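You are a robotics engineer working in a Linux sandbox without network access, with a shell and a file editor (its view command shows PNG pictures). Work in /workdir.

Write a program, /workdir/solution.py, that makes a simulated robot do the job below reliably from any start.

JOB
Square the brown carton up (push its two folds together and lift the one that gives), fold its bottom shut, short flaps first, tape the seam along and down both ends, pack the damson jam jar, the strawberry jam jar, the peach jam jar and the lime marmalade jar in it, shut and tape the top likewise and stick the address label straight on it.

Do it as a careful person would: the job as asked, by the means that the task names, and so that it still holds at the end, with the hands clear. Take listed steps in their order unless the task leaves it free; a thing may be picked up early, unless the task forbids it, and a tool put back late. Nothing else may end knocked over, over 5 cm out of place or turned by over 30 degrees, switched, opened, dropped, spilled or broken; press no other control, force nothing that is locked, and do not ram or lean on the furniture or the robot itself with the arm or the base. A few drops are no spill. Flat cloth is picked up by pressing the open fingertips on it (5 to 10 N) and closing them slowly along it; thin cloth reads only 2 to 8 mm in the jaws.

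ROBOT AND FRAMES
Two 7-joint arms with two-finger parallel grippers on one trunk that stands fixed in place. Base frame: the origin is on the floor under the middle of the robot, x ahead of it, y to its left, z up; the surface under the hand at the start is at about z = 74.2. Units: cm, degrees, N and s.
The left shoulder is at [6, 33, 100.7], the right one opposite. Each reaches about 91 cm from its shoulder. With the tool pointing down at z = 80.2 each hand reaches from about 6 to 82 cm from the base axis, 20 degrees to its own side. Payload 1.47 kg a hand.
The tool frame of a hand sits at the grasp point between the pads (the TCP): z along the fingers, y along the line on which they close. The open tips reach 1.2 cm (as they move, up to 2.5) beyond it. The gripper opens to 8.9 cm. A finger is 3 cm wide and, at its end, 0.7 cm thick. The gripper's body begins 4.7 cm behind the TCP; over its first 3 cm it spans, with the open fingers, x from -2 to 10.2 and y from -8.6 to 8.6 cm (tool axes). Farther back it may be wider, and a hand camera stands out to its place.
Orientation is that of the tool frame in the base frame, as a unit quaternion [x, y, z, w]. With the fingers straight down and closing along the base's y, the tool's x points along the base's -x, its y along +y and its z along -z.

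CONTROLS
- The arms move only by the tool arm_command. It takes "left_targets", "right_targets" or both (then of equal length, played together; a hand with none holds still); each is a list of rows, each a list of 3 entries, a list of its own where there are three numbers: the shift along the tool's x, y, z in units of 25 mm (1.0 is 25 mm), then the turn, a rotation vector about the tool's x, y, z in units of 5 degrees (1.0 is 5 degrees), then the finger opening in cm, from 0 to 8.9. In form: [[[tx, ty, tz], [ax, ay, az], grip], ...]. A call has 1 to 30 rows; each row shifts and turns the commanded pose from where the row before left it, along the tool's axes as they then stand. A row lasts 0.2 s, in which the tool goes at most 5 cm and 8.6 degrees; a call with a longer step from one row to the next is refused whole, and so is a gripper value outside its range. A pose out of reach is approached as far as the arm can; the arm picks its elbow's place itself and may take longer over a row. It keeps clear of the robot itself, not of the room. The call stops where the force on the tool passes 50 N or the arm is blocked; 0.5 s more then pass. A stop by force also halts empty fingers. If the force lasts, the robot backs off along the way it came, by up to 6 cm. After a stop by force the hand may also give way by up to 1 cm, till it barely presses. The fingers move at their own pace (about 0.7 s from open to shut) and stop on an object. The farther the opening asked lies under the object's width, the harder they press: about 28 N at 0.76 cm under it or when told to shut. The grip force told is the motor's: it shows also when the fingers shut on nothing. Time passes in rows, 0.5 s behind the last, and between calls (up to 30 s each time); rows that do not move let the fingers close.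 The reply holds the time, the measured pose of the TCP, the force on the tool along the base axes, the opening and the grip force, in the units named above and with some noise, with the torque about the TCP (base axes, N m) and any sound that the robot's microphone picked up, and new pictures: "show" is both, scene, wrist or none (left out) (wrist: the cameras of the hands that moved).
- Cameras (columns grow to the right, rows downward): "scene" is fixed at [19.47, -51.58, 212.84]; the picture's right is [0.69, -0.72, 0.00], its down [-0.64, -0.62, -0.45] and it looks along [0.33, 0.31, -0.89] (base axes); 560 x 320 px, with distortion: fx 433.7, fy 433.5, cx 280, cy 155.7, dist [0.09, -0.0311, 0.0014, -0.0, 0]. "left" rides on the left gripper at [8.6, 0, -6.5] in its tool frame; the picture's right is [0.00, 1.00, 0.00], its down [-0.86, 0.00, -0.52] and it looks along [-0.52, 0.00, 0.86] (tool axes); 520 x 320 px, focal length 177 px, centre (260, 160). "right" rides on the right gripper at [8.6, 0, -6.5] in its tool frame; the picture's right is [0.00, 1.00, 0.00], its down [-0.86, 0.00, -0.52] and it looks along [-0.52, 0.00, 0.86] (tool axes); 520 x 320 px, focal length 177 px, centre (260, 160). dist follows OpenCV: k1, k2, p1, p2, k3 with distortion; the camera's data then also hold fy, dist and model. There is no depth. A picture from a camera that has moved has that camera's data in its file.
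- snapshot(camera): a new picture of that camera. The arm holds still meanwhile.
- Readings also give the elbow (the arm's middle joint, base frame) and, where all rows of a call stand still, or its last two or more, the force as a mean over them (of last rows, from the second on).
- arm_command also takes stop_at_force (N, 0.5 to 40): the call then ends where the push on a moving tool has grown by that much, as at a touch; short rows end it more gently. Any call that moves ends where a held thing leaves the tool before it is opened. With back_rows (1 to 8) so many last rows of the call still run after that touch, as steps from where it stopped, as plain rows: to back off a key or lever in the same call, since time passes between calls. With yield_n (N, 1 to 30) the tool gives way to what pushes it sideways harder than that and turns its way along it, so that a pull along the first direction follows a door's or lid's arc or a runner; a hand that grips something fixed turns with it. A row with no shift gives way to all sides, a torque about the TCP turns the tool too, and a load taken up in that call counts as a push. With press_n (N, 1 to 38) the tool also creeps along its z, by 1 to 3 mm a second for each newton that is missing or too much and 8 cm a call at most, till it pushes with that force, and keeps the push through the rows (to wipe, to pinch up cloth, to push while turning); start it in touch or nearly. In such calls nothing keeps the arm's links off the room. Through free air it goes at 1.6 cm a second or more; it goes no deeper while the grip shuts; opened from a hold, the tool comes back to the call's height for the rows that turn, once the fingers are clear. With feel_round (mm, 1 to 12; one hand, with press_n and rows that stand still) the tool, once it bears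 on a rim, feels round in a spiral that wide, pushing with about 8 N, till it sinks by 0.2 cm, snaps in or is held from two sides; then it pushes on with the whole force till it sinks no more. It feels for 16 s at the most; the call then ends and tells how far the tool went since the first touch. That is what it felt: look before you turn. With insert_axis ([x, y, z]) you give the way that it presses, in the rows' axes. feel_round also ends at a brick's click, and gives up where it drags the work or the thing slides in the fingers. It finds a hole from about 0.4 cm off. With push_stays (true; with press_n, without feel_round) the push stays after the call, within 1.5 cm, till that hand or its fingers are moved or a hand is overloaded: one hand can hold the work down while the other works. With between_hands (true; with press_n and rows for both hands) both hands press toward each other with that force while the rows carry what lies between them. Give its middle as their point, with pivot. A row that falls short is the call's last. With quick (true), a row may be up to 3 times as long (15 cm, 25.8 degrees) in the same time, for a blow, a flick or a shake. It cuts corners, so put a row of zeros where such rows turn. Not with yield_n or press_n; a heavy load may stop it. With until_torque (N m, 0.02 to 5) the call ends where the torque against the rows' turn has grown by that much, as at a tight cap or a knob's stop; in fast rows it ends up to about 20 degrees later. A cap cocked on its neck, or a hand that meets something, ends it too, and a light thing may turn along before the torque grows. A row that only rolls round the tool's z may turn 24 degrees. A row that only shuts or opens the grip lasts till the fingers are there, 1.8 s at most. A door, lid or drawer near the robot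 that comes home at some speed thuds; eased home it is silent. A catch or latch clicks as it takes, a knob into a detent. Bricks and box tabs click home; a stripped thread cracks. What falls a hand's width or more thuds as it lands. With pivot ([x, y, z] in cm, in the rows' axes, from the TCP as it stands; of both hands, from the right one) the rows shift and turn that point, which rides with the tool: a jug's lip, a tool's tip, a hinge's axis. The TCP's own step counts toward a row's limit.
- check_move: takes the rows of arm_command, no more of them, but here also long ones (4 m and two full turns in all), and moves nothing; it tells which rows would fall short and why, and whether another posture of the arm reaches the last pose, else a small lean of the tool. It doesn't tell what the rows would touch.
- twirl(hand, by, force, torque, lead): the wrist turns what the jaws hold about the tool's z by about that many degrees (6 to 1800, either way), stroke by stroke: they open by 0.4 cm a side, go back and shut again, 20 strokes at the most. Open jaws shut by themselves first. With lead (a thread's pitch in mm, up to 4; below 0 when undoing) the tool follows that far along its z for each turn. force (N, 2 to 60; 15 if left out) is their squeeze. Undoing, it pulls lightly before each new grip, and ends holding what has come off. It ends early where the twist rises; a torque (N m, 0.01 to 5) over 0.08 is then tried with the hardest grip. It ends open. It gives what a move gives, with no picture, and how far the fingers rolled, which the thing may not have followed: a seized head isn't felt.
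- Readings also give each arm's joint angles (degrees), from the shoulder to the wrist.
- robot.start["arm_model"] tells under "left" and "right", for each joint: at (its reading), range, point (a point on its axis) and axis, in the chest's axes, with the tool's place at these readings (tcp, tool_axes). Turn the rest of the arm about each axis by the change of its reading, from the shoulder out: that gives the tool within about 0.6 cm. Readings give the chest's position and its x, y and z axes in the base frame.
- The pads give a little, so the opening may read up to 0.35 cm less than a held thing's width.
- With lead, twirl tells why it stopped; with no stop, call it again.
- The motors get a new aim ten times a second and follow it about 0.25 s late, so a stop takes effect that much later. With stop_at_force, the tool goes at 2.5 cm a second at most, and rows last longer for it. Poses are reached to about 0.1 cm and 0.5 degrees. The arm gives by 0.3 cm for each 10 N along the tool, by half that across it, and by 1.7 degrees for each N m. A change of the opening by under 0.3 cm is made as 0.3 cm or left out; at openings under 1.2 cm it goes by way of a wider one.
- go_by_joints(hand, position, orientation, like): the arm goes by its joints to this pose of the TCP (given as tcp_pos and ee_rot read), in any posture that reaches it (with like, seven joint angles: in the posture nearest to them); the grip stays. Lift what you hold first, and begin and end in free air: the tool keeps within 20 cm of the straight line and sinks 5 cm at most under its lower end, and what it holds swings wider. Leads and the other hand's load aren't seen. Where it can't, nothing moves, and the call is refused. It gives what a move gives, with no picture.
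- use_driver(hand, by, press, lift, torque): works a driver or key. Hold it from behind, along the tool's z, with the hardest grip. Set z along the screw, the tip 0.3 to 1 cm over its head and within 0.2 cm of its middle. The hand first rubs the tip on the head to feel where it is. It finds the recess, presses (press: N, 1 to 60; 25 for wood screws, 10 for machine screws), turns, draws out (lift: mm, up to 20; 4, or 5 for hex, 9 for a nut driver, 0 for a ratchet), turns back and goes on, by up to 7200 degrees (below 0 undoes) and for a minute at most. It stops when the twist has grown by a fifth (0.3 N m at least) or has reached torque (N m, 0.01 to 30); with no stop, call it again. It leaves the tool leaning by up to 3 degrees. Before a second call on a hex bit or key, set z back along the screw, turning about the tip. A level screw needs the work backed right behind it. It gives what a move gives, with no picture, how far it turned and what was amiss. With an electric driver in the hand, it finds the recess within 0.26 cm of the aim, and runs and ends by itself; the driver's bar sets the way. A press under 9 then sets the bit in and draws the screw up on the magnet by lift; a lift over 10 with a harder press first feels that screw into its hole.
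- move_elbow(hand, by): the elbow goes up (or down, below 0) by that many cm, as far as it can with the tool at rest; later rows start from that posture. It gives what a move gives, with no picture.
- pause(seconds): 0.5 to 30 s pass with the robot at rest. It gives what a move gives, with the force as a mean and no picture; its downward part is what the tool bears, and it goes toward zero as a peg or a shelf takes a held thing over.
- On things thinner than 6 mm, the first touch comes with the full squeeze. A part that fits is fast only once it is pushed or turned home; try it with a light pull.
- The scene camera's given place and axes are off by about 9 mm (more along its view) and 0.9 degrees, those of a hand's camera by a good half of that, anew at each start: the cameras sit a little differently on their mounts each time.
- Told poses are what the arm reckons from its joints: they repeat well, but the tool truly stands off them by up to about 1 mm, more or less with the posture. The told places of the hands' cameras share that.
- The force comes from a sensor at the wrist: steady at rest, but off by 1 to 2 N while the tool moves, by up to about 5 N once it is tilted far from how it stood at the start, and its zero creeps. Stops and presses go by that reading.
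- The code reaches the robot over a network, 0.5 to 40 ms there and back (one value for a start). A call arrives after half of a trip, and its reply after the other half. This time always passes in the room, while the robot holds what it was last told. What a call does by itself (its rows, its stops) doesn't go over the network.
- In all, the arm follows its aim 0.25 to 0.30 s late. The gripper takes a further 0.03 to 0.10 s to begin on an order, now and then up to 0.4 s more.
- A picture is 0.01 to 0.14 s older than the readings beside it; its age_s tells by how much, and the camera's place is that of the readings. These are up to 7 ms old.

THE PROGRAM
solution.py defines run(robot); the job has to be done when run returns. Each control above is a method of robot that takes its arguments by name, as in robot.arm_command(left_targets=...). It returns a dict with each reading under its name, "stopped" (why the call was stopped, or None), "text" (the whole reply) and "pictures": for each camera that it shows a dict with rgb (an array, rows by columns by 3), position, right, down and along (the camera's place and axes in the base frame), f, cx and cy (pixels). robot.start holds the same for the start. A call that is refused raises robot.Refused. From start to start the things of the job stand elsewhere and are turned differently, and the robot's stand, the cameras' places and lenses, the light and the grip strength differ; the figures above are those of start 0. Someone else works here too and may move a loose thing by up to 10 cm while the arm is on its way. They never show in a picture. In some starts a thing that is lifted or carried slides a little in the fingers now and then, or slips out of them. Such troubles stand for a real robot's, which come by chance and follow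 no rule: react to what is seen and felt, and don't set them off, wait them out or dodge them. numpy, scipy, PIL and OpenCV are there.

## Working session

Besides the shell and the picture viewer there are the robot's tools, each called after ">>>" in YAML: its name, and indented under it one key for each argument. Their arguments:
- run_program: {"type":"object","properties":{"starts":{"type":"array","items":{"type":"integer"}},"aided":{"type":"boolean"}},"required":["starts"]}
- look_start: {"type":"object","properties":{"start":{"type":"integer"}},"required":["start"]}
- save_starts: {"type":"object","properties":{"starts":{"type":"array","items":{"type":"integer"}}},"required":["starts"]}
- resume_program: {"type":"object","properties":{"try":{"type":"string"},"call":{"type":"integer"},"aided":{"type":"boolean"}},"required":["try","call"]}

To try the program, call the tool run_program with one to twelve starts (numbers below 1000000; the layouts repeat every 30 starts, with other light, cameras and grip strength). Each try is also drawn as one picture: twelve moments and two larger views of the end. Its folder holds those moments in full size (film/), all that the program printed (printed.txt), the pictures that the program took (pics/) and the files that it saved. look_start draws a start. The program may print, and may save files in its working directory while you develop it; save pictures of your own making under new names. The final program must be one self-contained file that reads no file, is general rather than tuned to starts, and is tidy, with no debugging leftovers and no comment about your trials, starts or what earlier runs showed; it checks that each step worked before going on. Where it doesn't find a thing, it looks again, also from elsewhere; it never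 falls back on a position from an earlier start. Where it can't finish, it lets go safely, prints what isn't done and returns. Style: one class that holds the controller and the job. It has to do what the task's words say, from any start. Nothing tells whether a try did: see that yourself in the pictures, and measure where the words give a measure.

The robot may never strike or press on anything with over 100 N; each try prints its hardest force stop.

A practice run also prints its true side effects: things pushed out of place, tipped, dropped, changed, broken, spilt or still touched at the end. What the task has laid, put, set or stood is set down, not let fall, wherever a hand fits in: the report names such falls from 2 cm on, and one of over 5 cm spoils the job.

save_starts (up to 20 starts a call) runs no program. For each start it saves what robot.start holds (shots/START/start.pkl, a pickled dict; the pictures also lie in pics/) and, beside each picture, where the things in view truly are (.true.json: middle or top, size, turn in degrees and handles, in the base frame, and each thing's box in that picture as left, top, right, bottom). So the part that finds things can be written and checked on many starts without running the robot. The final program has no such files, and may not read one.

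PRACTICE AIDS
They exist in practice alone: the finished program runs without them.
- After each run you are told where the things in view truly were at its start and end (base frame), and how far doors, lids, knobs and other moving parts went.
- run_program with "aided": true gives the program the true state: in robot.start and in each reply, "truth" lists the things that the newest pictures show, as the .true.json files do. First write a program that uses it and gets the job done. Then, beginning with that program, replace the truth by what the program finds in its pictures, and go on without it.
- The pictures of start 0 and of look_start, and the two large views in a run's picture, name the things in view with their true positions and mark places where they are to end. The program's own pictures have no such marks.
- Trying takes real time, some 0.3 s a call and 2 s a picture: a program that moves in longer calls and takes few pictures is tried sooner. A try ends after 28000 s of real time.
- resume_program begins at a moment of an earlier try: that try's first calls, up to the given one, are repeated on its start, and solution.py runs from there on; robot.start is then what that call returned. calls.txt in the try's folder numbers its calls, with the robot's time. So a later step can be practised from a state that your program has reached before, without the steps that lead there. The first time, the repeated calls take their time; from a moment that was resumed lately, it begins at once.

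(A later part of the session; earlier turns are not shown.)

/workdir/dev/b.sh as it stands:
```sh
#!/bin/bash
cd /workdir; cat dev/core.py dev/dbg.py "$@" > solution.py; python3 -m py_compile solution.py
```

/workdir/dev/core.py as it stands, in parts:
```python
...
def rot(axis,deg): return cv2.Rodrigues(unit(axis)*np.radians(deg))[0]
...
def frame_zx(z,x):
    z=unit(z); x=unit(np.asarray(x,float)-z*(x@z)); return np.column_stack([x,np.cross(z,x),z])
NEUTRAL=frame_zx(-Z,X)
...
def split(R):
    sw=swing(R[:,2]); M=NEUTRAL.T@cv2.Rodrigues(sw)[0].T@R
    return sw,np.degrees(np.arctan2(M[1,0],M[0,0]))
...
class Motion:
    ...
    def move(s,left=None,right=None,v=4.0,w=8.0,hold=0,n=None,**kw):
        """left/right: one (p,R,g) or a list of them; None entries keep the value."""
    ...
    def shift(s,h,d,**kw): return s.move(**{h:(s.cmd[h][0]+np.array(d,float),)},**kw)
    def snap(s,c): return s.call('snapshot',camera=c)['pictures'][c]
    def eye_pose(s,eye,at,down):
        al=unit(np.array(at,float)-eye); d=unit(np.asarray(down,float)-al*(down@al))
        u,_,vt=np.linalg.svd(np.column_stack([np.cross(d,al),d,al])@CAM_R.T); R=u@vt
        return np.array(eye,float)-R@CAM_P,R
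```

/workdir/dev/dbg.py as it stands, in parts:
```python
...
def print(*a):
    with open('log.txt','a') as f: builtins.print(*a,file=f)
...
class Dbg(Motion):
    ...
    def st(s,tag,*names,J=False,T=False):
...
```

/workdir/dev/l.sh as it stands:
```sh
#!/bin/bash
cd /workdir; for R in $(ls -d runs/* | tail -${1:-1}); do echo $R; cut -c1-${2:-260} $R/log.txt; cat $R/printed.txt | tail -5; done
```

View /workdir/start0/pics/000_scene.png

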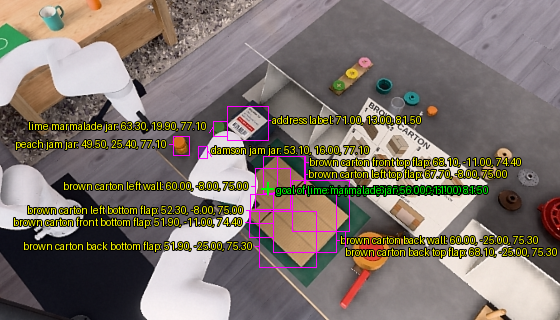

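```bash
cd /workdir && dev/l.sh 1 220; ls runs/013_start0 runs/013_start0/film runs/013_start0/pics; cat shots/0/pics/*scene.true.json 2>/dev/null | head -c 6000; cat dev/kin.py dev/off.py dev/vis.py
```

```text
runs/013_start0
1 hover L [45.1,15.0,102.5] F [0.0,0.0,0.0] w0.0 [14,-9,9,113,1,76,23] R [60.1,-18.0,98.6] F [0.0,-0.2,0.0] w7.0 [45,20,-36,88,12,75,7]
3 touch L [45.0,15.0,102.5] F [-0.1,0.1,0.1] w0.0 R [60.0,-18.0,75.3] F [0.2,-0.3,0.8] w7.0 left 2.0 [60.1,-8.0,75.0] back 178.0 [60.1,-25.0,75.3]
4 drag L [45.0,15.0,102.5] F [-0.2,0.1,0.1] w0.0 R [56.2,-20.8,75.2] F [1.6,0.7,4.2] w7.0 left 2.0 [56.7,-10.4,75.0] back 178.0 [56.8,-27.4,75.3]
   flaps {'left': 0.0, 'right': None, 'front': 0.1, 'back': 0.0} wall 2.0 None inside [52.8, -13.4, 81.5] -90.0
7 floor L [56.9,-1.5,74.3] F [0.0,-0.2,1.2] w0.0 R [56.6,-39.3,76.0] F [0.1,-0.2,0.1] w0.0
9 floor L [56.9,-1.5,74.4] F [-0.3,-0.2,0.1] w0.0 R [56.6,-39.2,74.2] F [0.1,-0.4,-0.1] w0.0
12 press 15 L [57.4,-2.7,74.4] F [-0.3,14.4,3.0] w0.0 R [56.6,-38.1,74.4] F [-0.1,-14.8,-0.1] w0.0 left 2.0 [57.1,-10.0,75.0] back 178.0 [56.9,-27.0,75.3]
13 lift L [57.4,-2.7,74.4] F [-0.2,14.6,2.8] w0.0 R [56.6,-38.0,75.7] F [-0.3,-13.8,0.1] w0.0 left 2.0 [57.1,-9.9,75.3] back 178.0 [56.9,-26.9,76.2]
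14 lift L [57.4,-2.7,74.4] F [-1.1,15.3,3.4] w0.0 R [56.6,-37.9,76.9] F [0.0,-14.1,0.9] w0.0 left 2.1 [57.2,-9.9,75.5] back 178.0 [56.9,-26.9,77.1]
15 lift L [57.4,-2.8,74.4] F [-0.5,15.8,3.3] w0.0 R [56.6,-37.9,78.1] F [-0.1,-14.3,1.8] w0.0 left 2.1 [57.2,-9.9,75.8] back 178.0 [56.9,-26.8,77.9]
16 lift L [57.4,-2.8,74.4] F [0.0,15.0,2.9] w0.0 R [56.6,-37.7,79.3] F [-0.3,-13.6,2.0] w0.0 left 2.1 [57.2,-9.9,76.0] back 178.0 [57.0,-26.7,78.8]
18 press 22 L [57.5,-2.8,74.4] F [-0.2,21.3,3.2] w0.0 R [56.6,-38.1,74.5] F [-0.6,-23.1,0.4] w0.0 left 2.1 [57.3,-10.0,75.0] back 177.9 [57.0,-27.0,75.4]
19 lift L [57.5,-2.8,74.4] F [-0.3,21.6,3.4] w0.0 R [56.6,-38.0,75.7] F [0.1,-20.8,0.9] w0.0 left 2.1 [57.3,-9.9,75.3] back 177.9 [57.0,-26.9,76.2]
20 lift L [57.6,-2.8,74.4] F [-0.4,22.5,3.6] w0.0 R [56.6,-38.0,77.0] F [-0.3,-20.0,1.5] w0.0 left 2.2 [57.3,-9.9,75.6] back 177.9 [57.0,-26.9,77.1]
21 lift L [57.6,-2.9,74.4] F [-0.8,22.9,3.9] w0.0 R [56.6,-37.9,78.3] F [-0.6,-21.1,2.6] w0.0 left 2.2 [57.3,-10.0,75.8] back 177.9 [57.0,-26.8,78.0]
22 lift L [57.6,-2.9,74.4] F [0.0,22.8,3.5] w0.0 R [56.7,-37.7,79.5] F [-0.6,-21.2,3.4] w0.0 left 2.2 [57.4,-10.0,76.1] back 177.9 [57.1,-26.8,78.9]
24 press 30 L [57.8,-2.8,74.4] F [-1.3,29.6,5.4] w0.0 R [56.6,-38.1,74.7] F [-0.6,-30.3,0.6] w0.0 left 2.2 [57.5,-10.0,75.1] back 177.8 [57.1,-27.0,75.5]
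25 lift L [57.8,-2.8,74.4] F [-1.3,29.8,5.3] w0.0 R [56.6,-38.0,76.0] F [-0.2,-29.4,1.1] w0.0 left 2.2 [57.5,-9.9,75.3] back 177.8 [57.1,-26.9,76.4]
26 lift L [57.8,-2.8,74.4] F [-2.2,31.3,5.9] w0.0 R [56.7,-37.9,77.2] F [-0.2,-28.7,2.5] w0.0 left 2.3 [57.5,-9.9,75.6] back 177.8 [57.1,-26.8,77.3]
27 lift L [57.9,-2.9,74.4] F [-1.0,30.8,5.5] w0.0 R [56.7,-37.8,78.5] F [-0.4,-28.0,3.4] w0.0 left 2.3 [57.6,-10.0,75.8] back 177.8 [57.1,-26.8,78.2]
28 lift L [57.9,-2.9,74.4] F [-0.9,32.0,5.8] w0.0 R [56.7,-37.7,79.7] F [-0.4,-27.9,4.6] w0.0 left 2.3 [57.6,-9.9,76.1] back 177.7 [57.2,-26.7,79.0]
30 press 37 L [58.0,-2.9,74.3] F [-2.4,37.0,7.7] w0.0 R [56.6,-38.2,74.8] F [-0.3,-37.9,1.7] w0.0 left 4.0 [57.6,-10.0,75.2] back 176.0 [57.1,-27.0,75.7]
31 lift L [58.0,-2.9,74.3] F [-2.2,37.1,7.6] w0.0 R [56.6,-38.0,76.2] F [-1.5,-35.8,4.3] w0.0 left 9.4 [57.7,-9.9,75.9] back 170.6 [57.2,-26.9,77.1]
32 lift L [58.0,-2.9,74.4] F [-2.5,38.0,8.0] w0.0 R [56.7,-37.7,77.5] F [-0.7,-33.8,6.6] w0.0 left 15.2 [57.7,-9.8,76.6] back 164.8 [57.3,-26.6,78.4]
33 lift L [58.1,-3.0,74.3] F [-0.8,37.8,6.2] w0.0 R [56.8,-37.4,78.9] F [-1.3,-32.0,9.8] w0.0 left 21.1 [57.8,-9.7,77.3] back 159.0 [57.3,-26.3,79.8]
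34 lift L [58.1,-3.3,74.3] F [0.2,37.9,5.7] w0.0 R [56.9,-37.1,80.2] F [-1.4,-30.9,13.2] w0.0 left 27.2 [57.8,-9.7,77.9] back 152.8 [57.4,-26.0,81.1]
runs/013_start0:
calls.txt
film
film.png
log.txt
pics
printed.txt
solution.py

runs/013_start0/film:
00_0s.png
01_5s.png
02_10s.png
03_16s.png
04_19s.png
05_25s.png
06_36s.png
07_42s.png
08_48s.png
09_54s.png
10_56s.png
11_56s.png

runs/013_start0/pics:
000_left.json
000_left.png
000_right.json
000_right.png
000_scene.json
000_scene.png
014_scene.json
014_scene.png
044_scene.json
044_scene.png
{"time_s": 0.0, "things": [{"name": "brown carton", "centre": [60.0, -11.0, 74.4], "size": [20.0, 9.1, 0.4], "yaw": -90.0, "tilt": 0, "foot_top_z": [74.2, 74.5]}, {"name": "damson jam jar", "centre": [53.1, 16.0, 77.1], "size": [5.0, 5.0, 6.2], "yaw": -117.0, "tilt": 0, "foot_top_z": [74.0, 80.2], "box": [198, 146, 207, 158]}, {"name": "brown carton inside", "top": [56.0, -11.0, 81.5], "size": [18.8, 12.8], "yaw": -90.0}, {"name": "strawberry jam jar", "centre": [47.0, 5.7, 77.2], "size": [5.0, 5.0, 6.2], "yaw": 133.0, "tilt": 4, "foot_top_z": [73.9, 80.5]}, {"name": "peach jam jar", "centre": [49.5, 25.4, 77.1], "size": [5.0, 5.0, 6.2], "yaw": 138.0, "tilt": 0, "foot_top_z": [74.0, 80.2], "box": [173, 136, 189, 155]}, {"name": "lime marmalade jar", "centre": [63.3, 19.9, 77.1], "size": [5.0, 5.0, 6.2], "yaw": 174.0, "tilt": 0, "foot_top_z": [74.0, 80.2], "box": [213, 121, 227, 136]}, {"name": "address label", "centre": [71.0, 13.0, 81.5], "size": [9.2, 11.4, 0.0], "yaw": -90.0, "tilt": 0, "foot_top_z": [81.4, 81.6], "box": [227, 106, 268, 140]}, {"name": "brown carton left bottom flap", "centre": [52.3, -8.0, 75.0], "handles": [[49.5, -10.2, 75.1]], "moves": "turns", "axis": [0.0, -1.0, 0.03], "pivot": [55.8, -8.0, 75.0], "now": 0.0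, "shut_open": [90.0, 0.0], "box": [250, 194, 273, 223]}, {"name": "brown carton front bottom flap", "centre": [51.9, -11.0, 74.4], "handles": [[49.1, -7.8, 74.4]], "moves": "turns", "axis": [0.0, 1.0, 0.0], "pivot": [55.4, -11.0, 74.4], "now": 0.0, "shut_open": [90.0, 0.0], "box": [249, 211, 273, 237]}, {"name": "brown carton back bottom flap", "centre": [51.9, -25.0, 75.3], "handles": [[49.1, -28.2, 75.3]], "moves": "turns", "axis": [0.0, -1.0, 0.0], "pivot": [55.4, -25.0, 75.3], "now": 0.0, "shut_open": [90.0, 0.0], "box": [259, 211, 316, 267]}, {"name": "brown carton left wall", "centre": [60.0, -8.0, 75.0], "moves": "turns", "axis": [-1.0, 0.0, 0.0], "pivot": [60.0, -15.0, 75.1], "now": 2.0, "shut_open": [90.0, 0.0], "box": [255, 168, 290, 209]}, {"name": "brown carton back wall", "centre": [60.0, -25.0, 75.3], "moves": "turns", "axis": [-1.0, 0.0, 0.0], "pivot": [60.0, -35.0, 75.1], "now": 178.0, "shut_open": [90.0, 0.0], "box": [273, 192, 336, 252]}, {"name": "brown carton left top flap", "centre": [67.7, -8.0, 75.0], "handles": [[70.5, -8.0, 75.0]], "moves": "turns", "axis": [0.0, 1.0, -0.03], "pivot": [64.2, -8.0, 75.0], "now": 0.0, "shut_open": [90.0, 0.0], "box": [263, 156, 304, 193]}, {"name": "brown carton front top flap", "centre": [68.1, -11.0, 74.4], "handles": [[70.9, -11.0, 74.4]], "moves": "turns", "axis": [0.0, -1.0, 0.0], "pivot": [64.6, -11.0, 74.4], "now": 0.0, "shut_open": [90.0, 0.0], "box": [277, 156, 305, 193]}, {"name": "brown carton back top flap", "centre": [68.1, -25.0, 75.3], "handles": [[70.9, -25.0, 75.3]], "moves": "turns", "axis": [0.0, 1.0, 0.0], "pivot": [64.6, -25.0, 75.3], "now": 0.0, "shut_open": [90.0, 0.0], "box": [292, 180, 349, 231]}]}class Arm:
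    def __init__(s,model,chest_p,chest_R):
        s.q0=np.radians(model['at']); s.lo,s.hi=np.radians(model['range']).T
        s.pt=np.array(model['point'])@chest_R+chest_p
        s.ax=np.array([unit(a) for a in model['axis']])@chest_R
        s.p=np.array(model['tcp'])@chest_R+chest_p; s.R=(np.array(model['tool_axes'])@chest_R).T
        u,_,vt=np.linalg.svd(s.R); s.R=u@vt
    def fk(s,q):
        R=np.eye(3); t=np.zeros(3); P=[];A=[]
        for i in range(7):
            P.append(R@s.pt[i]+t); A.append(R@s.ax[i])
            Q=cv2.Rodrigues(s.ax[i]*(q[i]-s.q0[i]))[0]
            t=t+R@(s.pt[i]-Q@s.pt[i]); R=R@Q
        return R@s.p+t,R@s.R,np.array(P),np.array(A)
    def ik(s,p,R,q,iters=60,center=0.0):
        q=np.array(q,float); mid=(s.lo+s.hi)/2; half=(s.hi-s.lo)/2
        for it in range(iters):
            pp,RR,P,A=s.fk(q)
            e=np.r_[(p-pp)/30,cv2.Rodrigues(R@RR.T)[0].ravel()]
            err=np.linalg.norm(e)
            if err<1e-3 and (center==0 or it>iters//2): break
            J=np.vstack([np.cross(A,pp-P).T/30,A.T])
            Ji=J.T@np.linalg.inv(J@J.T+1e-3*np.eye(6))
            dq=Ji@e
            if center: dq+=(np.eye(7)-Ji@J)@(-center*((q-mid)/half)**5)
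            m=np.abs(dq).max(); q=np.clip(q+dq*min(1,0.4/max(m,1e-9)),s.lo,s.hi)
        return q,err
exec(open('/workdir/dev/lib0.py').read()); exec(open('/workdir/dev/kin.py').read())
st=pickle.load(open('/workdir/shots/0/start.pkl','rb'))
A={h:Arm(st['arm_model'][h],np.array(st['chest position']),np.array(st['chest axes'])) for h in('left','right')}
np.set_printoptions(precision=1,suppress=True,linewidth=200)
def sols(h,p,R,n=40,seed=0):
    a=A[h]; rng=np.random.default_rng(seed); out=[]
    for k in range(n):
        q=a.lo+(a.hi-a.lo)*rng.uniform(0.15,0.85,7)
        q,e=a.ik(np.array(p,float),R,q,80,center=0.3)
        if e<3e-3:
            m=np.degrees(np.minimum(q-a.lo,a.hi-q).min())
            if not any(np.abs(q-o[1]).max()<0.5 for o in out): out.append((m,q))
    out.sort(key=lambda o:-o[0]); return out
def show(h,p,R,k=4):
    for m,q in sols(h,p,R)[:k]: print(h,p,'margin %.0f'%m,np.degrees(q),'elbow',A[h].fk(q)[2][3],'wrist',A[h].fk(q)[2][4])
import numpy as np, cv2, json
from PIL import Image
def load(f):
    c=json.load(open(f[:-4]+'.json')); c={k:(np.array(v) if isinstance(v,list) else v) for k,v in c.items()}; c['rgb']=np.array(Image.open(f).convert('RGB')); return c
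def ray(c,u,v):
    d=c['right']*(u-c['cx'])/c['f']+c['down']*(v-c['cy'])/c['f']+c['along']; return d/np.linalg.norm(d)
def onz(c,u,v,z):
    d=ray(c,u,v); return c['position']+d*(z-c['position'][2])/d[2]
def proj(c,P):
    d=np.asarray(P,float)-c['position']; x=d@c['right']/(d@c['along']); y=d@c['down']/(d@c['along'])
    if 'dist' in c:
        k1,k2,p1,p2,k3=c['dist']; r=x*x+y*y; k=1+k1*r+k2*r*r+k3*r**3
        x,y=x*k+2*p1*x*y+p2*(r+2*x*x),y*k+p1*(r+2*y*y)+2*p2*x*y
    return np.stack([c['cx']+c['f']*x,c['cy']+c.get('fy',c['f'])*y],-1)
def tri(obs):
    A=np.zeros((3,3));b=np.zeros(3)
    for c,u,v in obs:
        d=ray(c,u,v);M=np.eye(3)-np.outer(d,d);A+=M;b+=M@c['position']
    return np.linalg.solve(A,b)
def ortho(c,o,ex,ey,xr,yr,s=20,grid=1):
    xs=np.arange(xr[0],xr[1],1/s); ys=np.arange(yr[1],yr[0],-1/s)
    P=np.array(o)+xs[None,:,None]*np.array(ex)+ys[:,None,None]*np.array(ey)
    uv=(proj(c,P)-0.5).astype(np.float32); im=cv2.remap(c['rgb'],uv[...,0],uv[...,1],cv2.INTER_CUBIC)
    if grid:
        ov=im.copy()
        for x in np.arange(np.ceil(xr[0]/grid)*grid,xr[1],grid):
            u=int((x-xr[0])*s); cv2.line(ov,(u,0),(u,im.shape[0]),(0,255,255),1)
        for y in np.arange(np.ceil(yr[0]/grid)*grid,yr[1],grid):
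            v=int((yr[1]-y)*s); cv2.line(ov,(0,v),(im.shape[1],v),(0,255,255),1)
        im=cv2.addWeighted(im,0.75,ov,0.25,0)
        for x in np.arange(np.ceil(xr[0]/grid)*grid,xr[1],grid*2): cv2.putText(im,'%g'%x,(int((x-xr[0])*s),12),0,0.4,(0,0,255),1)
        for y in np.arange(np.ceil(yr[0]/grid)*grid,yr[1],grid*2): cv2.putText(im,'%g'%y,(0,int((yr[1]-y)*s)),0,0.4,(0,0,255),1)
    return im
def save(f,*ims):
    h=max(i.shape[0] for i in ims); Image.fromarray(np.hstack([np.pad(i,((0,h-i.shape[0]),(0,4),(0,0))) for i in ims])).save(f)
```

```bash
cd /workdir && cat > dev/e6.py <<'EOF'
def run(robot):
    b=Dbg(robot)
    yaw=5; G=rot(Z,yaw); u,w=G[:,0],G[:,1]; c=np.array([63.4,-48.3,76.9])
    grip=c-3.2*u-1.74*w; R0=G@NEUTRAL
    b.move(left=([40,15,105],NEUTRAL,0),right=(grip+Z*20,R0,5)); b.move(right=(grip,R0,5),v=2); b.move(right=(None,None,0),n=5); b.st('grip',T=True)
    roller=R0.T@(c+14.1*u-5*w-grip); print('roller in tool',roller)
    b.shift('right',Z*28); b.st('lift',T=True)
    def gun(at,phi):
        R=rot(Y,-phi)@frame_zx(Y,-Z); return np.array(at)-R@roller,R
    b.move(right=gun([68,-25,86],0),w=6); b.st('hang',J=True,T=True)
    b.move(left=(*b.eye_pose(np.array([58,-5,83.]),[62,-25,77],-Z),0)); b.st('eye',J=True)
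    b.move(right=gun([68,-25,78],0),show='both')
    b.move(right=gun([68,-25,75.5],0),stop_at_force=5,show='both'); b.st('touch',T=True); b.snap('left')
    print([ (t['name'],t.get('centre')) for t in b.last['truth'] if 'carton' not in t['name']] if isinstance(b.last['truth'],list) else b.last['truth'])
    z=(b.cmd['right'][0]+b.cmd['right'][1]@roller)[2]; print('z',z)
    for x in (67,66,65,63,61,59,57):
        r=b.move(right=gun([x,-25,z-0.2],0),v=0.7); b.st('roll',T=True); print(r.get('sound'),[l for l in r['text'].split('\n') if 'ound' in l])
    b.snap('left'); b.snap('right')
    for phi in (-15,-25,-32,-38):
        r=b.move(right=gun([57,-25,z-0.2],phi),w=3); b.st('tip %d'%phi,T=True); print([l for l in r['text'].split('\n') if 'ound' in l])
    b.snap('left')
    for dz in (1,2,4):
        r=b.move(right=gun([57,-25,z+dz],-38),v=0.7); b.st('up',T=True); print([l for l in r['text'].split('\n') if 'ound' in l])
    b.snap('left'); b.snap('scene')
    print(r['text'])
EOF
dev/b.sh dev/e6.py
```

```text
(no output)
```

>>> run_program:
  starts: [0]
  aided: true

```text
start 0: the program ran to its end; ended at 46 s after 29 calls; force stops 0; side effects: none; picture: runs/014_start0/film.png
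truly, at the start (base frame, cm): brown carton middle [60.0, -11.0, 74.4], turned -90.0 degrees; damson jam jar middle [53.1, 16.0, 77.1], turned -117.0 degrees; brown carton inside top [56.0, -11.0, 81.5], turned -90.0 degrees; strawberry jam jar middle [47.0, 5.7, 77.2], turned 133.0 degrees; peach jam jar middle [49.5, 25.4, 77.1], turned 138.0 degrees; lime marmalade jar middle [63.3, 19.9, 77.1], turned 174.0 degrees; address label middle [71.0, 13.0, 81.5], turned -90.0 degrees; brown carton left bottom flap middle [52.3, -8.0, 75.0], turned to 0.0 degrees (shut 90.0, open 0.0); brown carton front bottom flap middle [51.9, -11.0, 74.4], turned to 0.0 degrees (shut 90.0, open 0.0); brown carton back bottom flap middle [51.9, -25.0, 75.3], turned to 0.0 degrees (shut 90.0, open 0.0); brown carton left wall middle [60.0, -8.0, 75.0], turned to 2.0 degrees (shut 90.0, open 0.0); brown carton back wall middle [60.0, -25.0, 75.3], turned to 178.0 degrees (shut 90.0, open 0.0); brown carton left top flap middle [67.7, -8.0, 75.0], turned to 0.0 degrees (shut 90.0, open 0.0); brown carton front top flap middle [68.1, -11.0, 74.4], turned to 0.0 degrees (shut 90.0, open 0.0); brown carton back top flap middle [68.1, -25.0, 75.3], turned to 0.0 degrees (shut 90.0, open 0.0)
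truly, at the end (base frame, cm): brown carton inside top [56.0, -11.0, 81.5], turned -90.0 degrees; strawberry jam jar middle [47.0, 5.7, 77.2], turned 133.0 degrees; peach jam jar middle [49.5, 25.4, 77.1], turned 138.0 degrees; lime marmalade jar middle [63.3, 19.9, 77.1], turned 174.0 degrees; address label middle [71.0, 13.0, 81.5], turned -90.0 degrees; brown carton left wall middle [60.0, -8.0, 75.0], turned to 2.0 degrees (shut 90.0, open 0.0); brown carton left bottom flap middle [52.3, -8.0, 75.0], turned to 0.0 degrees (shut 90.0, open 0.0); brown carton front bottom flap middle [51.9, -11.0, 74.4], turned to 0.0 degrees (shut 90.0, open 0.0); brown carton left top flap middle [67.7, -8.0, 75.0], turned to 0.0 degrees (shut 90.0, open 0.0); brown carton front top flap middle [68.1, -11.0, 74.4], turned to 0.0 degrees (shut 90.0, open 0.0); brown carton back top flap middle [68.1, -25.0, 75.3], turned to 0.0 degrees (shut 90.0, open 0.0); brown carton back wall middle [60.0, -25.0, 75.3], turned to 178.0 degrees (shut 90.0, open 0.0); brown carton back bottom flap middle [51.9, -25.0, 75.3], turned to 0.0 degrees (shut 90.0, open 0.0); carton leaflet middle [91.4, -38.0, 87.3], turned -90.0 degrees; red tape gun middle [63.5, -48.5, 76.9], turned 2.0 degrees; label feeder middle [73.6, 13.0, 77.7], turned -90.0 degrees
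truly, parts that move: brown carton left bottom flap turns from 90 (shut) to 0 (open) degrees: 0 at the start, 0 to 0 on the way, 0 at the end; brown carton front bottom flap turns from 90 (shut) to 0 (open) degrees: 0 at the start, 0 to 0 on the way, 0 at the end; brown carton back bottom flap turns from 90 (shut) to 0 (open) degrees: 0 at the start, 0 to 0 on the way, 0 at the end; brown carton left wall turns from 90 (shut) to 0 (open) degrees: 2 at the start, 2 to 2 on the way, 2 at the end; brown carton back wall turns from 90 (shut) to 0 (open) degrees: 178 at the start, 178 to 178 on the way, 178 at the end; brown carton left top flap turns from 90 (shut) to 0 (open) degrees: 0 at the start, 0 to 0 on the way, 0 at the end; brown carton front top flap turns from 90 (shut) to 0 (open) degrees: 0 at the start, 0 to 0 on the way, 0 at the end; brown carton back top flap turns from 90 (shut) to 0 (open) degrees: 0 at the start, 0 to 0 on the way, 0 at the end
```

```bash
cd /workdir && dev/l.sh 1 250; ls runs/014_start0/pics
```

```text
runs/014_start0
3 grip L [40.0,15.0,102.6] F [-0.1,0.2,0.2] w0.0 T [-0.04,-0.02,0.01] R [60.7,-50.4,75.6] F [1.9,0.6,10.7] w6.8 T [0.05,0.0,0.02]
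roller in tool [17.3   3.26  0.  ]
  !! 4 stopped in row 3 (right hand): the held thing left the tool; the commanded pose is now the measured one [] [[18.8, 34.1, -43.3, 100.7, 27.3, 56.2, -40.1]]
4 lift L [40.0,15.0,102.6] F [-0.2,0.2,0.2] w0.0 T [-0.04,-0.04,0.0] R [60.3,-50.3,82.4] F [0.1,-0.2,0.0] w0.0 T [0.02,0.02,0.0]
6 hang L [40.0,15.0,102.5] F [-0.2,0.1,0.1] w0.0 T [-0.02,-0.03,-0.01] [10,-19,15,121,5,76,23] R [71.3,-22.6,103.3] F [1.1,-0.2,0.6] w0.0 T [-0.13,0.01,0.16] [-9,53,-12,62,92,109,63]
  !! 7 stopped in row 21 (left hand): the arm was blocked (hand on something outside); the commanded pose is now the measured one [] [[16.5, 44.3, 7.5, 109.1, 116.5, 67.1, -144.3]]
7 eye L [56.7,-10.5,81.7] F [0.0,-0.8,0.7] w0.0 [16,44,7,109,116,67,-144] R [71.3,-22.6,103.3] F [1.2,-0.2,0.8] w0.0 [-9,53,-12,62,91,109,63]
9 touch L [56.7,-10.5,81.7] F [-0.1,-0.8,0.7] w0.0 T [0.11,0.02,0.04] R [71.3,-22.5,92.8] F [1.1,-0.2,0.8] w0.0 T [-0.14,0.0,0.16]
[('damson jam jar', [53.3, 15.9, 77.1]), ('strawberry jam jar', [47.0, 5.7, 77.2]), ('peach jam jar', [49.5, 25.4, 77.1]), ('lime marmalade jar', [63.3, 19.9, 77.1]), ('address label', [71.0, 13.0, 81.5]), ('label feeder', [73.6, 13.0, 77.7])]
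z 75.5
11 roll L [56.7,-10.5,81.7] F [-0.1,-0.9,0.8] w0.0 T [0.13,0.02,0.03] R [70.3,-22.6,92.7] F [0.9,-0.1,1.0] w0.0 T [-0.17,0.0,0.13]
None []
12 roll L [56.7,-10.5,81.7] F [-0.1,-0.8,0.7] w0.0 T [0.12,0.02,0.04] R [69.3,-22.5,92.6] F [1.2,-0.2,0.9] w0.0 T [-0.17,0.0,0.18]
None []
13 roll L [56.7,-10.6,81.7] F [-0.1,-0.9,0.7] w0.0 T [0.12,0.02,0.03] R [68.3,-22.6,92.6] F [0.8,-0.6,0.3] w0.0 T [-0.07,0.01,0.13]
None []
14 roll L [56.7,-10.5,81.7] F [-0.1,-0.8,0.8] w0.0 T [0.12,0.02,0.04] R [66.3,-22.5,92.6] F [1.1,-0.3,0.9] w0.0 T [-0.16,0.0,0.17]
None []
15 roll L [56.7,-10.5,81.7] F [-0.1,-0.8,0.7] w0.0 T [0.12,0.02,0.04] R [64.2,-22.5,92.6] F [1.1,-0.3,0.9] w0.0 T [-0.16,0.0,0.17]
None []
16 roll L [56.7,-10.5,81.7] F [-0.1,-0.7,0.9] w0.0 T [0.14,0.03,0.04] R [62.3,-22.5,92.6] F [1.4,-0.4,1.3] w0.0 T [-0.22,0.0,0.2]
None []
17 roll L [56.7,-10.5,81.7] F [-0.1,-0.7,0.8] w0.0 T [0.13,0.02,0.04] R [60.2,-22.5,92.6] F [1.5,-0.4,1.2] w0.0 T [-0.19,0.0,0.22]
None []
20 tip -15 L [56.7,-10.5,81.7] F [-0.2,-0.7,0.7] w0.0 T [0.12,0.02,0.06] R [64.7,-22.5,91.2] F [0.7,-0.1,0.5] w0.0 T [-0.11,0.0,0.11]
[]
21 tip -25 L [56.7,-10.5,81.7] F [-0.1,-0.7,0.9] w0.0 T [0.14,0.02,0.03] R [67.2,-22.5,89.7] F [1.3,-0.5,1.1] w0.0 T [-0.19,0.0,0.19]
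[]
22 tip -32 L [56.7,-10.5,81.7] F [-0.1,-0.6,0.7] w0.0 T [0.11,0.01,0.03] R [68.9,-22.6,88.2] F [1.0,-0.1,0.8] w0.0 T [-0.15,0.01,0.16]
[]
23 tip -38 L [56.7,-10.5,81.7] F [-0.1,-0.7,0.7] w0.0 T [0.12,0.02,0.04] R [70.2,-22.5,87.0] F [0.8,-0.6,1.0] w0.0 T [-0.19,0.0,0.13]
[]
25 up L [56.7,-10.5,81.7] F [-0.1,-0.8,0.8] w0.0 T [0.13,0.02,0.03] R [70.2,-22.5,88.2] F [1.1,-0.4,0.9] w0.0 T [-0.16,-0.01,0.16]
[]
26 up L [56.7,-10.5,81.7] F [0.0,-0.6,0.7] w0.0 T [0.11,0.01,0.03] R [70.2,-22.6,89.1] F [1.1,-0.2,0.7] w0.0 T [-0.12,0.0,0.17]
[]
27 up L [56.7,-10.5,81.7] F [-0.1,-0.8,0.8] w0.0 T [0.13,0.01,0.04] R [70.2,-22.6,91.2] F [1.3,-0.4,1.0] w0.0 T [-0.18,0.0,0.19]
[]
clock: 45.7
left_tcp_pos: [56.21, -8.1, 81.87]
left_ee_rot: [0.624, -0.393, 0.463, 0.492]
left_contact_force: [-0.1, -0.8, 0.8]
left_torque: [0.13, 0.01, 0.04]
left_gripper_width: 0.0
left_finger_force: 18.9
left_joint angles: [16.5, 44.3, 7.5, 109.1, 116.4, 67.1, -144.2]
left_elbow: [29.01, 25.51, 118.01]
right_tcp_pos: [70.19, -25.07, 91.16]
right_ee_rot: [-0.309, 0.635, 0.636, 0.31]
right_contact_force: [1.3, -0.4, 1.0]
right_torque: [-0.18, 0.0, 0.19]
right_gripper_width: 0.0
right_finger_force: 20.3
right_joint angles: [-9.1, 62.7, -13.0, 64.2, 90.1, 109.0, 90.2]
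right_elbow: [33.8, -38.72, 109.59]
right joints allow a turn about the tool's z of: [80.0, -260.0]
chest position: [0.01, 0.0, 100.69]
chest axes: [[1.0, 0.0, 0.0], [0.0, 1.0, 0.0], [0.0, 0.0, 1.0]]
stops so far: 1
000_left.json
000_left.png
000_right.json
000_right.png
000_scene.json
000_scene.png
012_right.json
012_right.png
012_scene.json
012_scene.png
013_right.json
013_right.png
013_scene.json
013_scene.png
014_left.json
014_left.png
023_left.json
023_left.png
024_right.json
024_right.png
030_left.json
030_left.png
035_left.json
035_left.png
036_scene.json
036_scene.png
```

View /workdir/runs/014_start0/film.png

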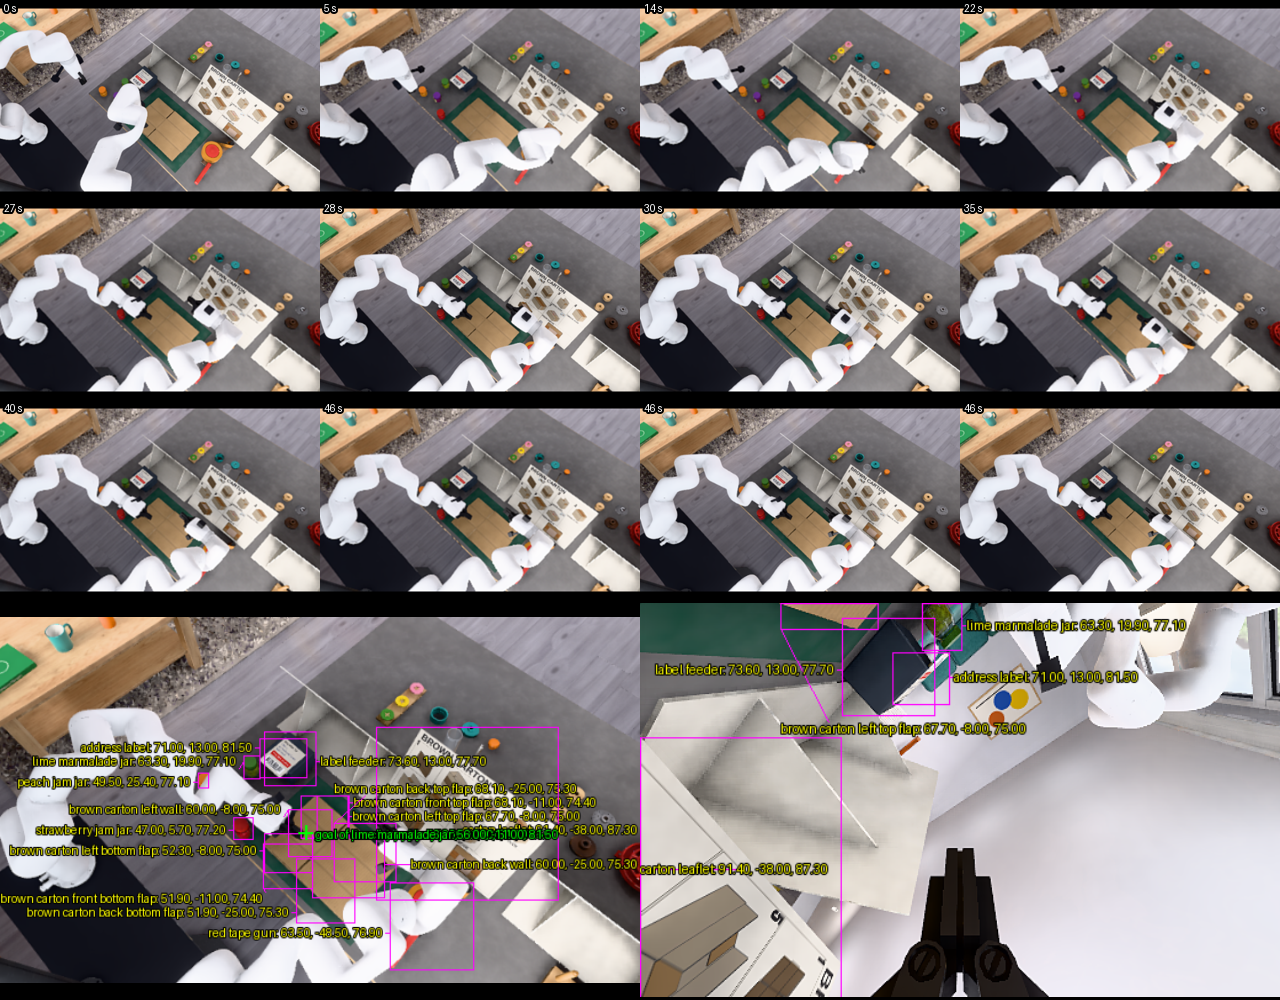

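```bash
cd /workdir && grep -n "60.3" dev/e*.py | cut -c1-330; head -12 runs/014_start0/calls.txt | cut -c1-200; ls v | head -50
```

```text
dev/e2.py:9:    b.go('right',[60.3,-50.4,90],Rg,g=6); b.snap('right')
dev/e2.py:10:    b.go('right',[60.3,-50.4,77],Rg,g=6,v=1.5); b.snap('right')
dev/e2.py:12:    b.go('right',[60.3,-50.4,100],v=2); b.snap('right')
1 5.2 s arm_command
2 7.7 s arm_command
3 14.1 s arm_command
4 15.1 s arm_command
5 21.7 s arm_command
6 22.4 s arm_command
7 27.0 s arm_command
8 28.1 s arm_command
9 29.6 s arm_command
10 29.7 s snapshot
11 30.6 s arm_command
12 31.6 s arm_command
a.png
all_scene0.png
all_scene1.png
all_scene2.png
b.png
s0_left.png
s0_right.png
s0_scene.png
```

```bash
cd /workdir && cat dev/e2.py | cut -c1-200; ls runs/005_start0/pics runs/006_start0/pics | tr '\n' ' '; cat runs/005_start0/log.txt runs/005_start0/printed.txt 2>/dev/null | cut -c1-200 | head -20
```

```text
def run(robot):
    b=B(robot)
    def look(h,eye,at,down):
        p,R=b.campose(np.array(eye,float),at,down); rep=b.go(h,p,R); b.snap(h); return rep
    Rg=rot(Z,185)@DOWN
    b.joints('right',[55,-50.9,100],Rg,like=[-11,33,-7,105,5,41,-26])
    look('right',[76,-51,97],[76,-51,74],[-1,0,0])
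    look('right',[77,-51,92],[77,-51,74],[-1,0,0])
    b.go('right',[60.3,-50.4,90],Rg,g=6); b.snap('right')
    b.go('right',[60.3,-50.4,77],Rg,g=6,v=1.5); b.snap('right')
    b.go('right',g=0); b.snap('right')
    b.go('right',[60.3,-50.4,100],v=2); b.snap('right')
    r=robot.pause(seconds=1); print(r['right_mean force'],r['right_torque'])
    b.go('right',[55,-35,112],v=3)
    Rv=frame_zx(Y,-Z)
    b.go('right',[50,-15,118],Rv); b.snap('right')
    p,R=b.campose(np.array([50,15,104.]),[50,-15,104],[0,0,1])
    b.joints('left',p,R); b.snap('left')
    look('left',[50,3,101],[50,-15,101],[0,0,1])
    look('left',[42,-2,96],[50,-15,101],[0,0,1])
    look('left',[58,-2,96],[50,-15,101],[0,0,1])
    look('left',[50,15,104],[50,-15,104],[0,0,1])
    b.go('right',[50,-15,104],frame_zx(-Z,Y)); 
    b.snap('left')
    look('left',[50,20,112],[50,2,104],[0,0,1])
    b.snap('scene')
runs/005_start0/pics: 000_left.json 000_left.png 000_right.json 000_right.png 000_scene.json 000_scene.png 002_right.json 002_right.png 006_right.json 006_right.png 008_right.json 008_right.png 011_right.json 011_right.png 018_left.json 018_left.png 021_left.json 021_left.png 023_left.json 023_left.png 024_scene.json 024_scene.png  runs/006_start0/pics: 000_left.json 000_left.png 000_right.json 000_right.png 000_scene.json 000_scene.png 004_right.json 004_right.png 006_right.json 006_right.png 008_right.json 008_right.png 010_right.json 010_right.png 013_right.json 013_right.png 015_right.json 015_right.png 020_right.json 020_right.png 023_left.json 023_left.png 025_left.json 025_left.png 027_left.json 027_left.png 030_left.json 030_left.png 032_left.json 032_left.png 035_left.json 035_left.png 037_left.json 037_left.png 038_scene.json 038_scene.png joints right [55.02, -50.96, 95.05] [-86.3, 42.4,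 85.3, 103.5, -43.5, 77.0, -175.4]
right want [ 55.  -50.9  82. ] at [55.02, -50.87, 81.92] dR 0.2 F [0.2, -0.4, -0.1] w 6.0 ff 0.0 J [-80.6, 49.2, 71.4, 111.8, -54.5, 62.2, -169.7] 
right want [ 55.  -50.9  77. ] at [54.98, -50.8, 76.95] dR 0.3 F [0.1, 0.0, 0.2] w 6.0 ff 0.0 J [-77.6, 53.6, 66.0, 112.2, -60.2, 58.2, -167.0] 
right want [ 55.  -50.9  77. ] at [54.96, -50.83, 76.96] dR 0.3 F [0.8, -0.3, 0.4] w 2.2 ff 28.1 J [-77.7, 53.6, 66.1, 112.2, -60.2, 58.2, -167.1] 
right want [ 55.  -50.9 100. ] at [54.95, -50.84, 100.03] dR 0.5 F [0.2, 0.1, -3.8] w 2.2 ff 28.4 J [-86.3, 42.9, 90.7, 97.8, -43.4, 85.2, -175.3] 
clock: 12.4
left_tcp_pos: [39.83, 23.6, 107.85]
left_ee_rot: [0.001, 1.0, -0.001, 0.001]
left_contact_force: [0.0, 0.1, 0.0]
left_mean force: [-0.03, 0.13, -0.02]
left_torque: [-0.03, 0.0, 0.0]
left_gripper_width: 8.88
left_finger_force: 0.1
left_joint angles: [36.0, -26.0, -16.0, 122.5, -6.9, 82.5, -157.6]
left_elbow: [0.11, 39.11, 129.19]
right_tcp_pos: [54.9, -50.82, 99.99]
right_ee_rot: [-0.044, 0.999, -0.002, 0.001]
right_contact_force: [-0.2, -0.2, -3.7]
right_mean force: [-0.11, -0.12, -3.88]
right_torque: [-0.09, 0.39, -0.01]
```

```bash
cd /workdir && sed -i 's/grip=c-3.2\*u/grip=c-4.2*u/; s/R0,5)/R0,6.5)/g; s/np.array(\[58,-5,83.\]),\[62,-25,77\],-Z)/np.array([60,-9,90.]),[62,-25,72],-Z)/' dev/e6.py && sed -i "s/^    print(r\['text'\])//" dev/e6.py && dev/b.sh dev/e6.py
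```

```text
(no output)
```

>>> run_program:
  starts: [0]
  aided: true

```text
start 0: the program ran to its end; ended at 43 s after 29 calls; force stops 0; side effects: jp gun is still touched; picture: runs/015_start0/film.png
truly, at the start (base frame, cm): brown carton middle [60.0, -11.0, 74.4], turned -90.0 degrees; damson jam jar middle [53.1, 16.0, 77.1], turned -117.0 degrees; brown carton inside top [56.0, -11.0, 81.5], turned -90.0 degrees; strawberry jam jar middle [47.0, 5.7, 77.2], turned 133.0 degrees; peach jam jar middle [49.5, 25.4, 77.1], turned 138.0 degrees; lime marmalade jar middle [63.3, 19.9, 77.1], turned 174.0 degrees; address label middle [71.0, 13.0, 81.5], turned -90.0 degrees; brown carton left bottom flap middle [52.3, -8.0, 75.0], turned to 0.0 degrees (shut 90.0, open 0.0); brown carton front bottom flap middle [51.9, -11.0, 74.4], turned to 0.0 degrees (shut 90.0, open 0.0); brown carton back bottom flap middle [51.9, -25.0, 75.3], turned to 0.0 degrees (shut 90.0, open 0.0); brown carton left wall middle [60.0, -8.0, 75.0], turned to 2.0 degrees (shut 90.0, open 0.0); brown carton back wall middle [60.0, -25.0, 75.3], turned to 178.0 degrees (shut 90.0, open 0.0); brown carton left top flap middle [67.7, -8.0, 75.0], turned to 0.0 degrees (shut 90.0, open 0.0); brown carton front top flap middle [68.1, -11.0, 74.4], turned to 0.0 degrees (shut 90.0, open 0.0); brown carton back top flap middle [68.1, -25.0, 75.3], turned to 0.0 degrees (shut 90.0, open 0.0)
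truly, at the end (base frame, cm): brown carton inside top [56.0, -11.0, 81.5], turned -90.0 degrees; strawberry jam jar middle [47.0, 5.7, 77.2], turned 133.0 degrees; peach jam jar middle [49.5, 25.4, 77.1], turned 138.0 degrees; lime marmalade jar middle [63.3, 19.9, 77.1], turned 174.0 degrees; address label middle [71.0, 13.0, 81.5], turned -90.0 degrees; brown carton left wall middle [60.0, -8.0, 75.0], turned to 2.0 degrees (shut 90.0, open 0.0); red tape gun middle [69.3, -23.9, 88.7], turned 157.0 degrees; brown carton front top flap middle [68.1, -11.0, 74.4], turned to 0.0 degrees (shut 90.0, open 0.0); brown carton left top flap middle [67.7, -8.0, 75.0], turned to 0.0 degrees (shut 90.0, open 0.0); brown carton front bottom flap middle [51.9, -11.0, 74.4], turned to 0.0 degrees (shut 90.0, open 0.0); brown carton left bottom flap middle [52.3, -8.0, 75.0], turned to 0.0 degrees (shut 90.0, open 0.0); brown carton back wall middle [60.0, -25.0, 75.3], turned to 178.0 degrees (shut 90.0, open 0.0); brown carton back top flap middle [68.1, -25.0, 75.2], turned to 0.4 degrees (shut 90.0, open 0.0); brown carton back bottom flap middle [51.9, -25.0, 75.3], turned to 0.0 degrees (shut 90.0, open 0.0); carton leaflet middle [91.4, -38.0, 87.3], turned -90.0 degrees; label feeder middle [73.6, 13.0, 77.7], turned -90.0 degrees
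truly, parts that move: brown carton left bottom flap turns from 90 (shut) to 0 (open) degrees: 0 at the start, 0 to 0 on the way, 0 at the end; brown carton front bottom flap turns from 90 (shut) to 0 (open) degrees: 0 at the start, 0 to 0 on the way, 0 at the end; brown carton back bottom flap turns from 90 (shut) to 0 (open) degrees: 0 at the start, 0 to 0 on the way, 0 at the end; brown carton left wall turns from 90 (shut) to 0 (open) degrees: 2 at the start, 2 to 2 on the way, 2 at the end; brown carton back wall turns from 90 (shut) to 0 (open) degrees: 178 at the start, 178 to 178 on the way, 178 at the end; brown carton left top flap turns from 90 (shut) to 0 (open) degrees: 0 at the start, 0 to 0 on the way, 0 at the end; brown carton front top flap turns from 90 (shut) to 0 (open) degrees: 0 at the start, 0 to 0 on the way, 0 at the end; brown carton back top flap turns from 90 (shut) to 0 (open) degrees: 0 at the start, 0 to 0.5 on the way, 0.4 at the end
```

```bash
cd /workdir && dev/l.sh 1 250 | sed 's/ L \[.* R \[/ R [/' | grep -v '^\[\]\|^None \[\]'; ls runs/015_start0/pics/*.png | tr '\n' ' '
```

```text
runs/015_start0
3 grip R [59.3,-50.4,74.5] F [-1.0,0.8,2.0] w2.2 T [0.1,0.08,0.04]
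roller in tool [18.3   3.26  0.  ]
4 lift R [59.3,-50.3,102.4] F [0.1,-0.3,-4.3] w2.2 T [-0.07,0.25,-0.01]
6 hang R [71.3,-22.7,104.4] F [0.9,-0.5,-3.0] w2.2 T [-0.27,0.07,0.13] [-7,53,-17,62,95,111,64]
7 eye R [71.3,-22.6,104.3] F [1.1,-0.3,-3.3] w2.2 [-7,53,-17,62,95,111,64]
9 touch R [71.3,-22.5,95.3] F [1.1,-0.1,-1.8] w2.2 T [-0.19,0.14,0.18]
[('strawberry jam jar', [47.0, 5.7, 77.2]), ('peach jam jar', [49.5, 25.4, 77.1]), ('lime marmalade jar', [63.3, 19.9, 77.1]), ('address label', [71.0, 13.0, 81.5]), ('red tape gun', [73.0, -23.8, 90.6]), ('label feeder', [73.6, 13.0, 77.7])]
z 77.0
11 roll R [70.3,-22.6,95.3] F [2.2,-0.4,2.5] w2.2 T [-0.07,0.12,0.2]
12 roll R [69.2,-22.6,95.3] F [2.1,0.0,3.7] w2.2 T [-0.03,0.18,0.21]
13 roll R [68.2,-22.6,95.3] F [1.8,-0.1,3.5] w2.2 T [0.03,0.15,0.12]
14 roll R [66.2,-22.6,95.3] F [1.2,0.0,4.2] w2.2 T [0.0,0.2,0.06]
15 roll R [64.2,-22.6,95.3] F [1.9,-0.2,4.1] w2.2 T [0.0,0.17,0.14]
16 roll R [62.2,-22.6,95.3] F [1.6,-0.5,4.2] w2.2 T [-0.03,0.2,0.12]
17 roll R [60.2,-22.6,95.3] F [1.8,-0.4,3.9] w2.2 T [-0.01,0.2,0.15]
20 tip -15 R [64.8,-22.6,93.7] F [0.3,-0.5,2.6] w2.2 T [-0.09,0.6,0.19]
21 tip -25 R [67.6,-22.6,92.0] F [1.5,-0.5,-0.3] w2.2 T [-0.18,0.25,0.21]
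22 tip -32 R [69.4,-22.6,90.6] F [1.4,-0.4,0.5] w2.2 T [-0.22,0.3,0.2]
23 tip -38 R [70.7,-22.6,89.2] F [1.4,0.0,0.6] w2.2 T [-0.15,0.39,0.22]
25 up R [70.8,-22.7,90.4] F [0.9,-0.1,-3.4] w2.2 T [-0.19,-0.1,0.13]
26 up R [70.7,-22.6,91.4] F [1.5,0.3,-3.2] w2.2 T [-0.19,-0.1,0.23]
27 up R [70.8,-22.6,93.4] F [1.1,-0.2,-3.2] w2.2 T [-0.24,-0.11,0.18]
runs/015_start0/pics/000_left.png runs/015_start0/pics/000_right.png runs/015_start0/pics/000_scene.png runs/015_start0/pics/012_right.png runs/015_start0/pics/012_scene.png runs/015_start0/pics/013_right.png runs/015_start0/pics/013_scene.png runs/015_start0/pics/014_left.png runs/015_start0/pics/023_left.png runs/015_start0/pics/024_right.png runs/015_start0/pics/030_left.png runs/015_start0/pics/035_left.png runs/015_start0/pics/036_scene.png 
```

```bash
cd /workdir && cat dev/mont.py; P=runs/015_start0/pics; python3 dev/mont.py v/a.png 2 1.3 $P/014_left.png $P/023_left.png $P/030_left.png $P/035_left.png
```

```text
import sys
from PIL import Image, ImageDraw
# usage: mont.py out cols scale files...
out,cols,sc=sys.argv[1],int(sys.argv[2]),float(sys.argv[3]); fs=sys.argv[4:]
ims=[Image.open(f).convert('RGB') for f in fs]
ims=[im.resize((int(im.width*sc),int(im.height*sc)),Image.LANCZOS) for im in ims]
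w=max(i.width for i in ims); h=max(i.height for i in ims)
W=Image.new('RGB',(w*min(cols,len(ims)),h*((len(ims)+cols-1)//cols)))
for k,(im,f) in enumerate(zip(ims,fs)):
    ImageDraw.Draw(im).text((3,3),f.split('/')[-1],fill=(255,255,0)); W.paste(im,((k%cols)*w,(k//cols)*h))
W.save(out)
```

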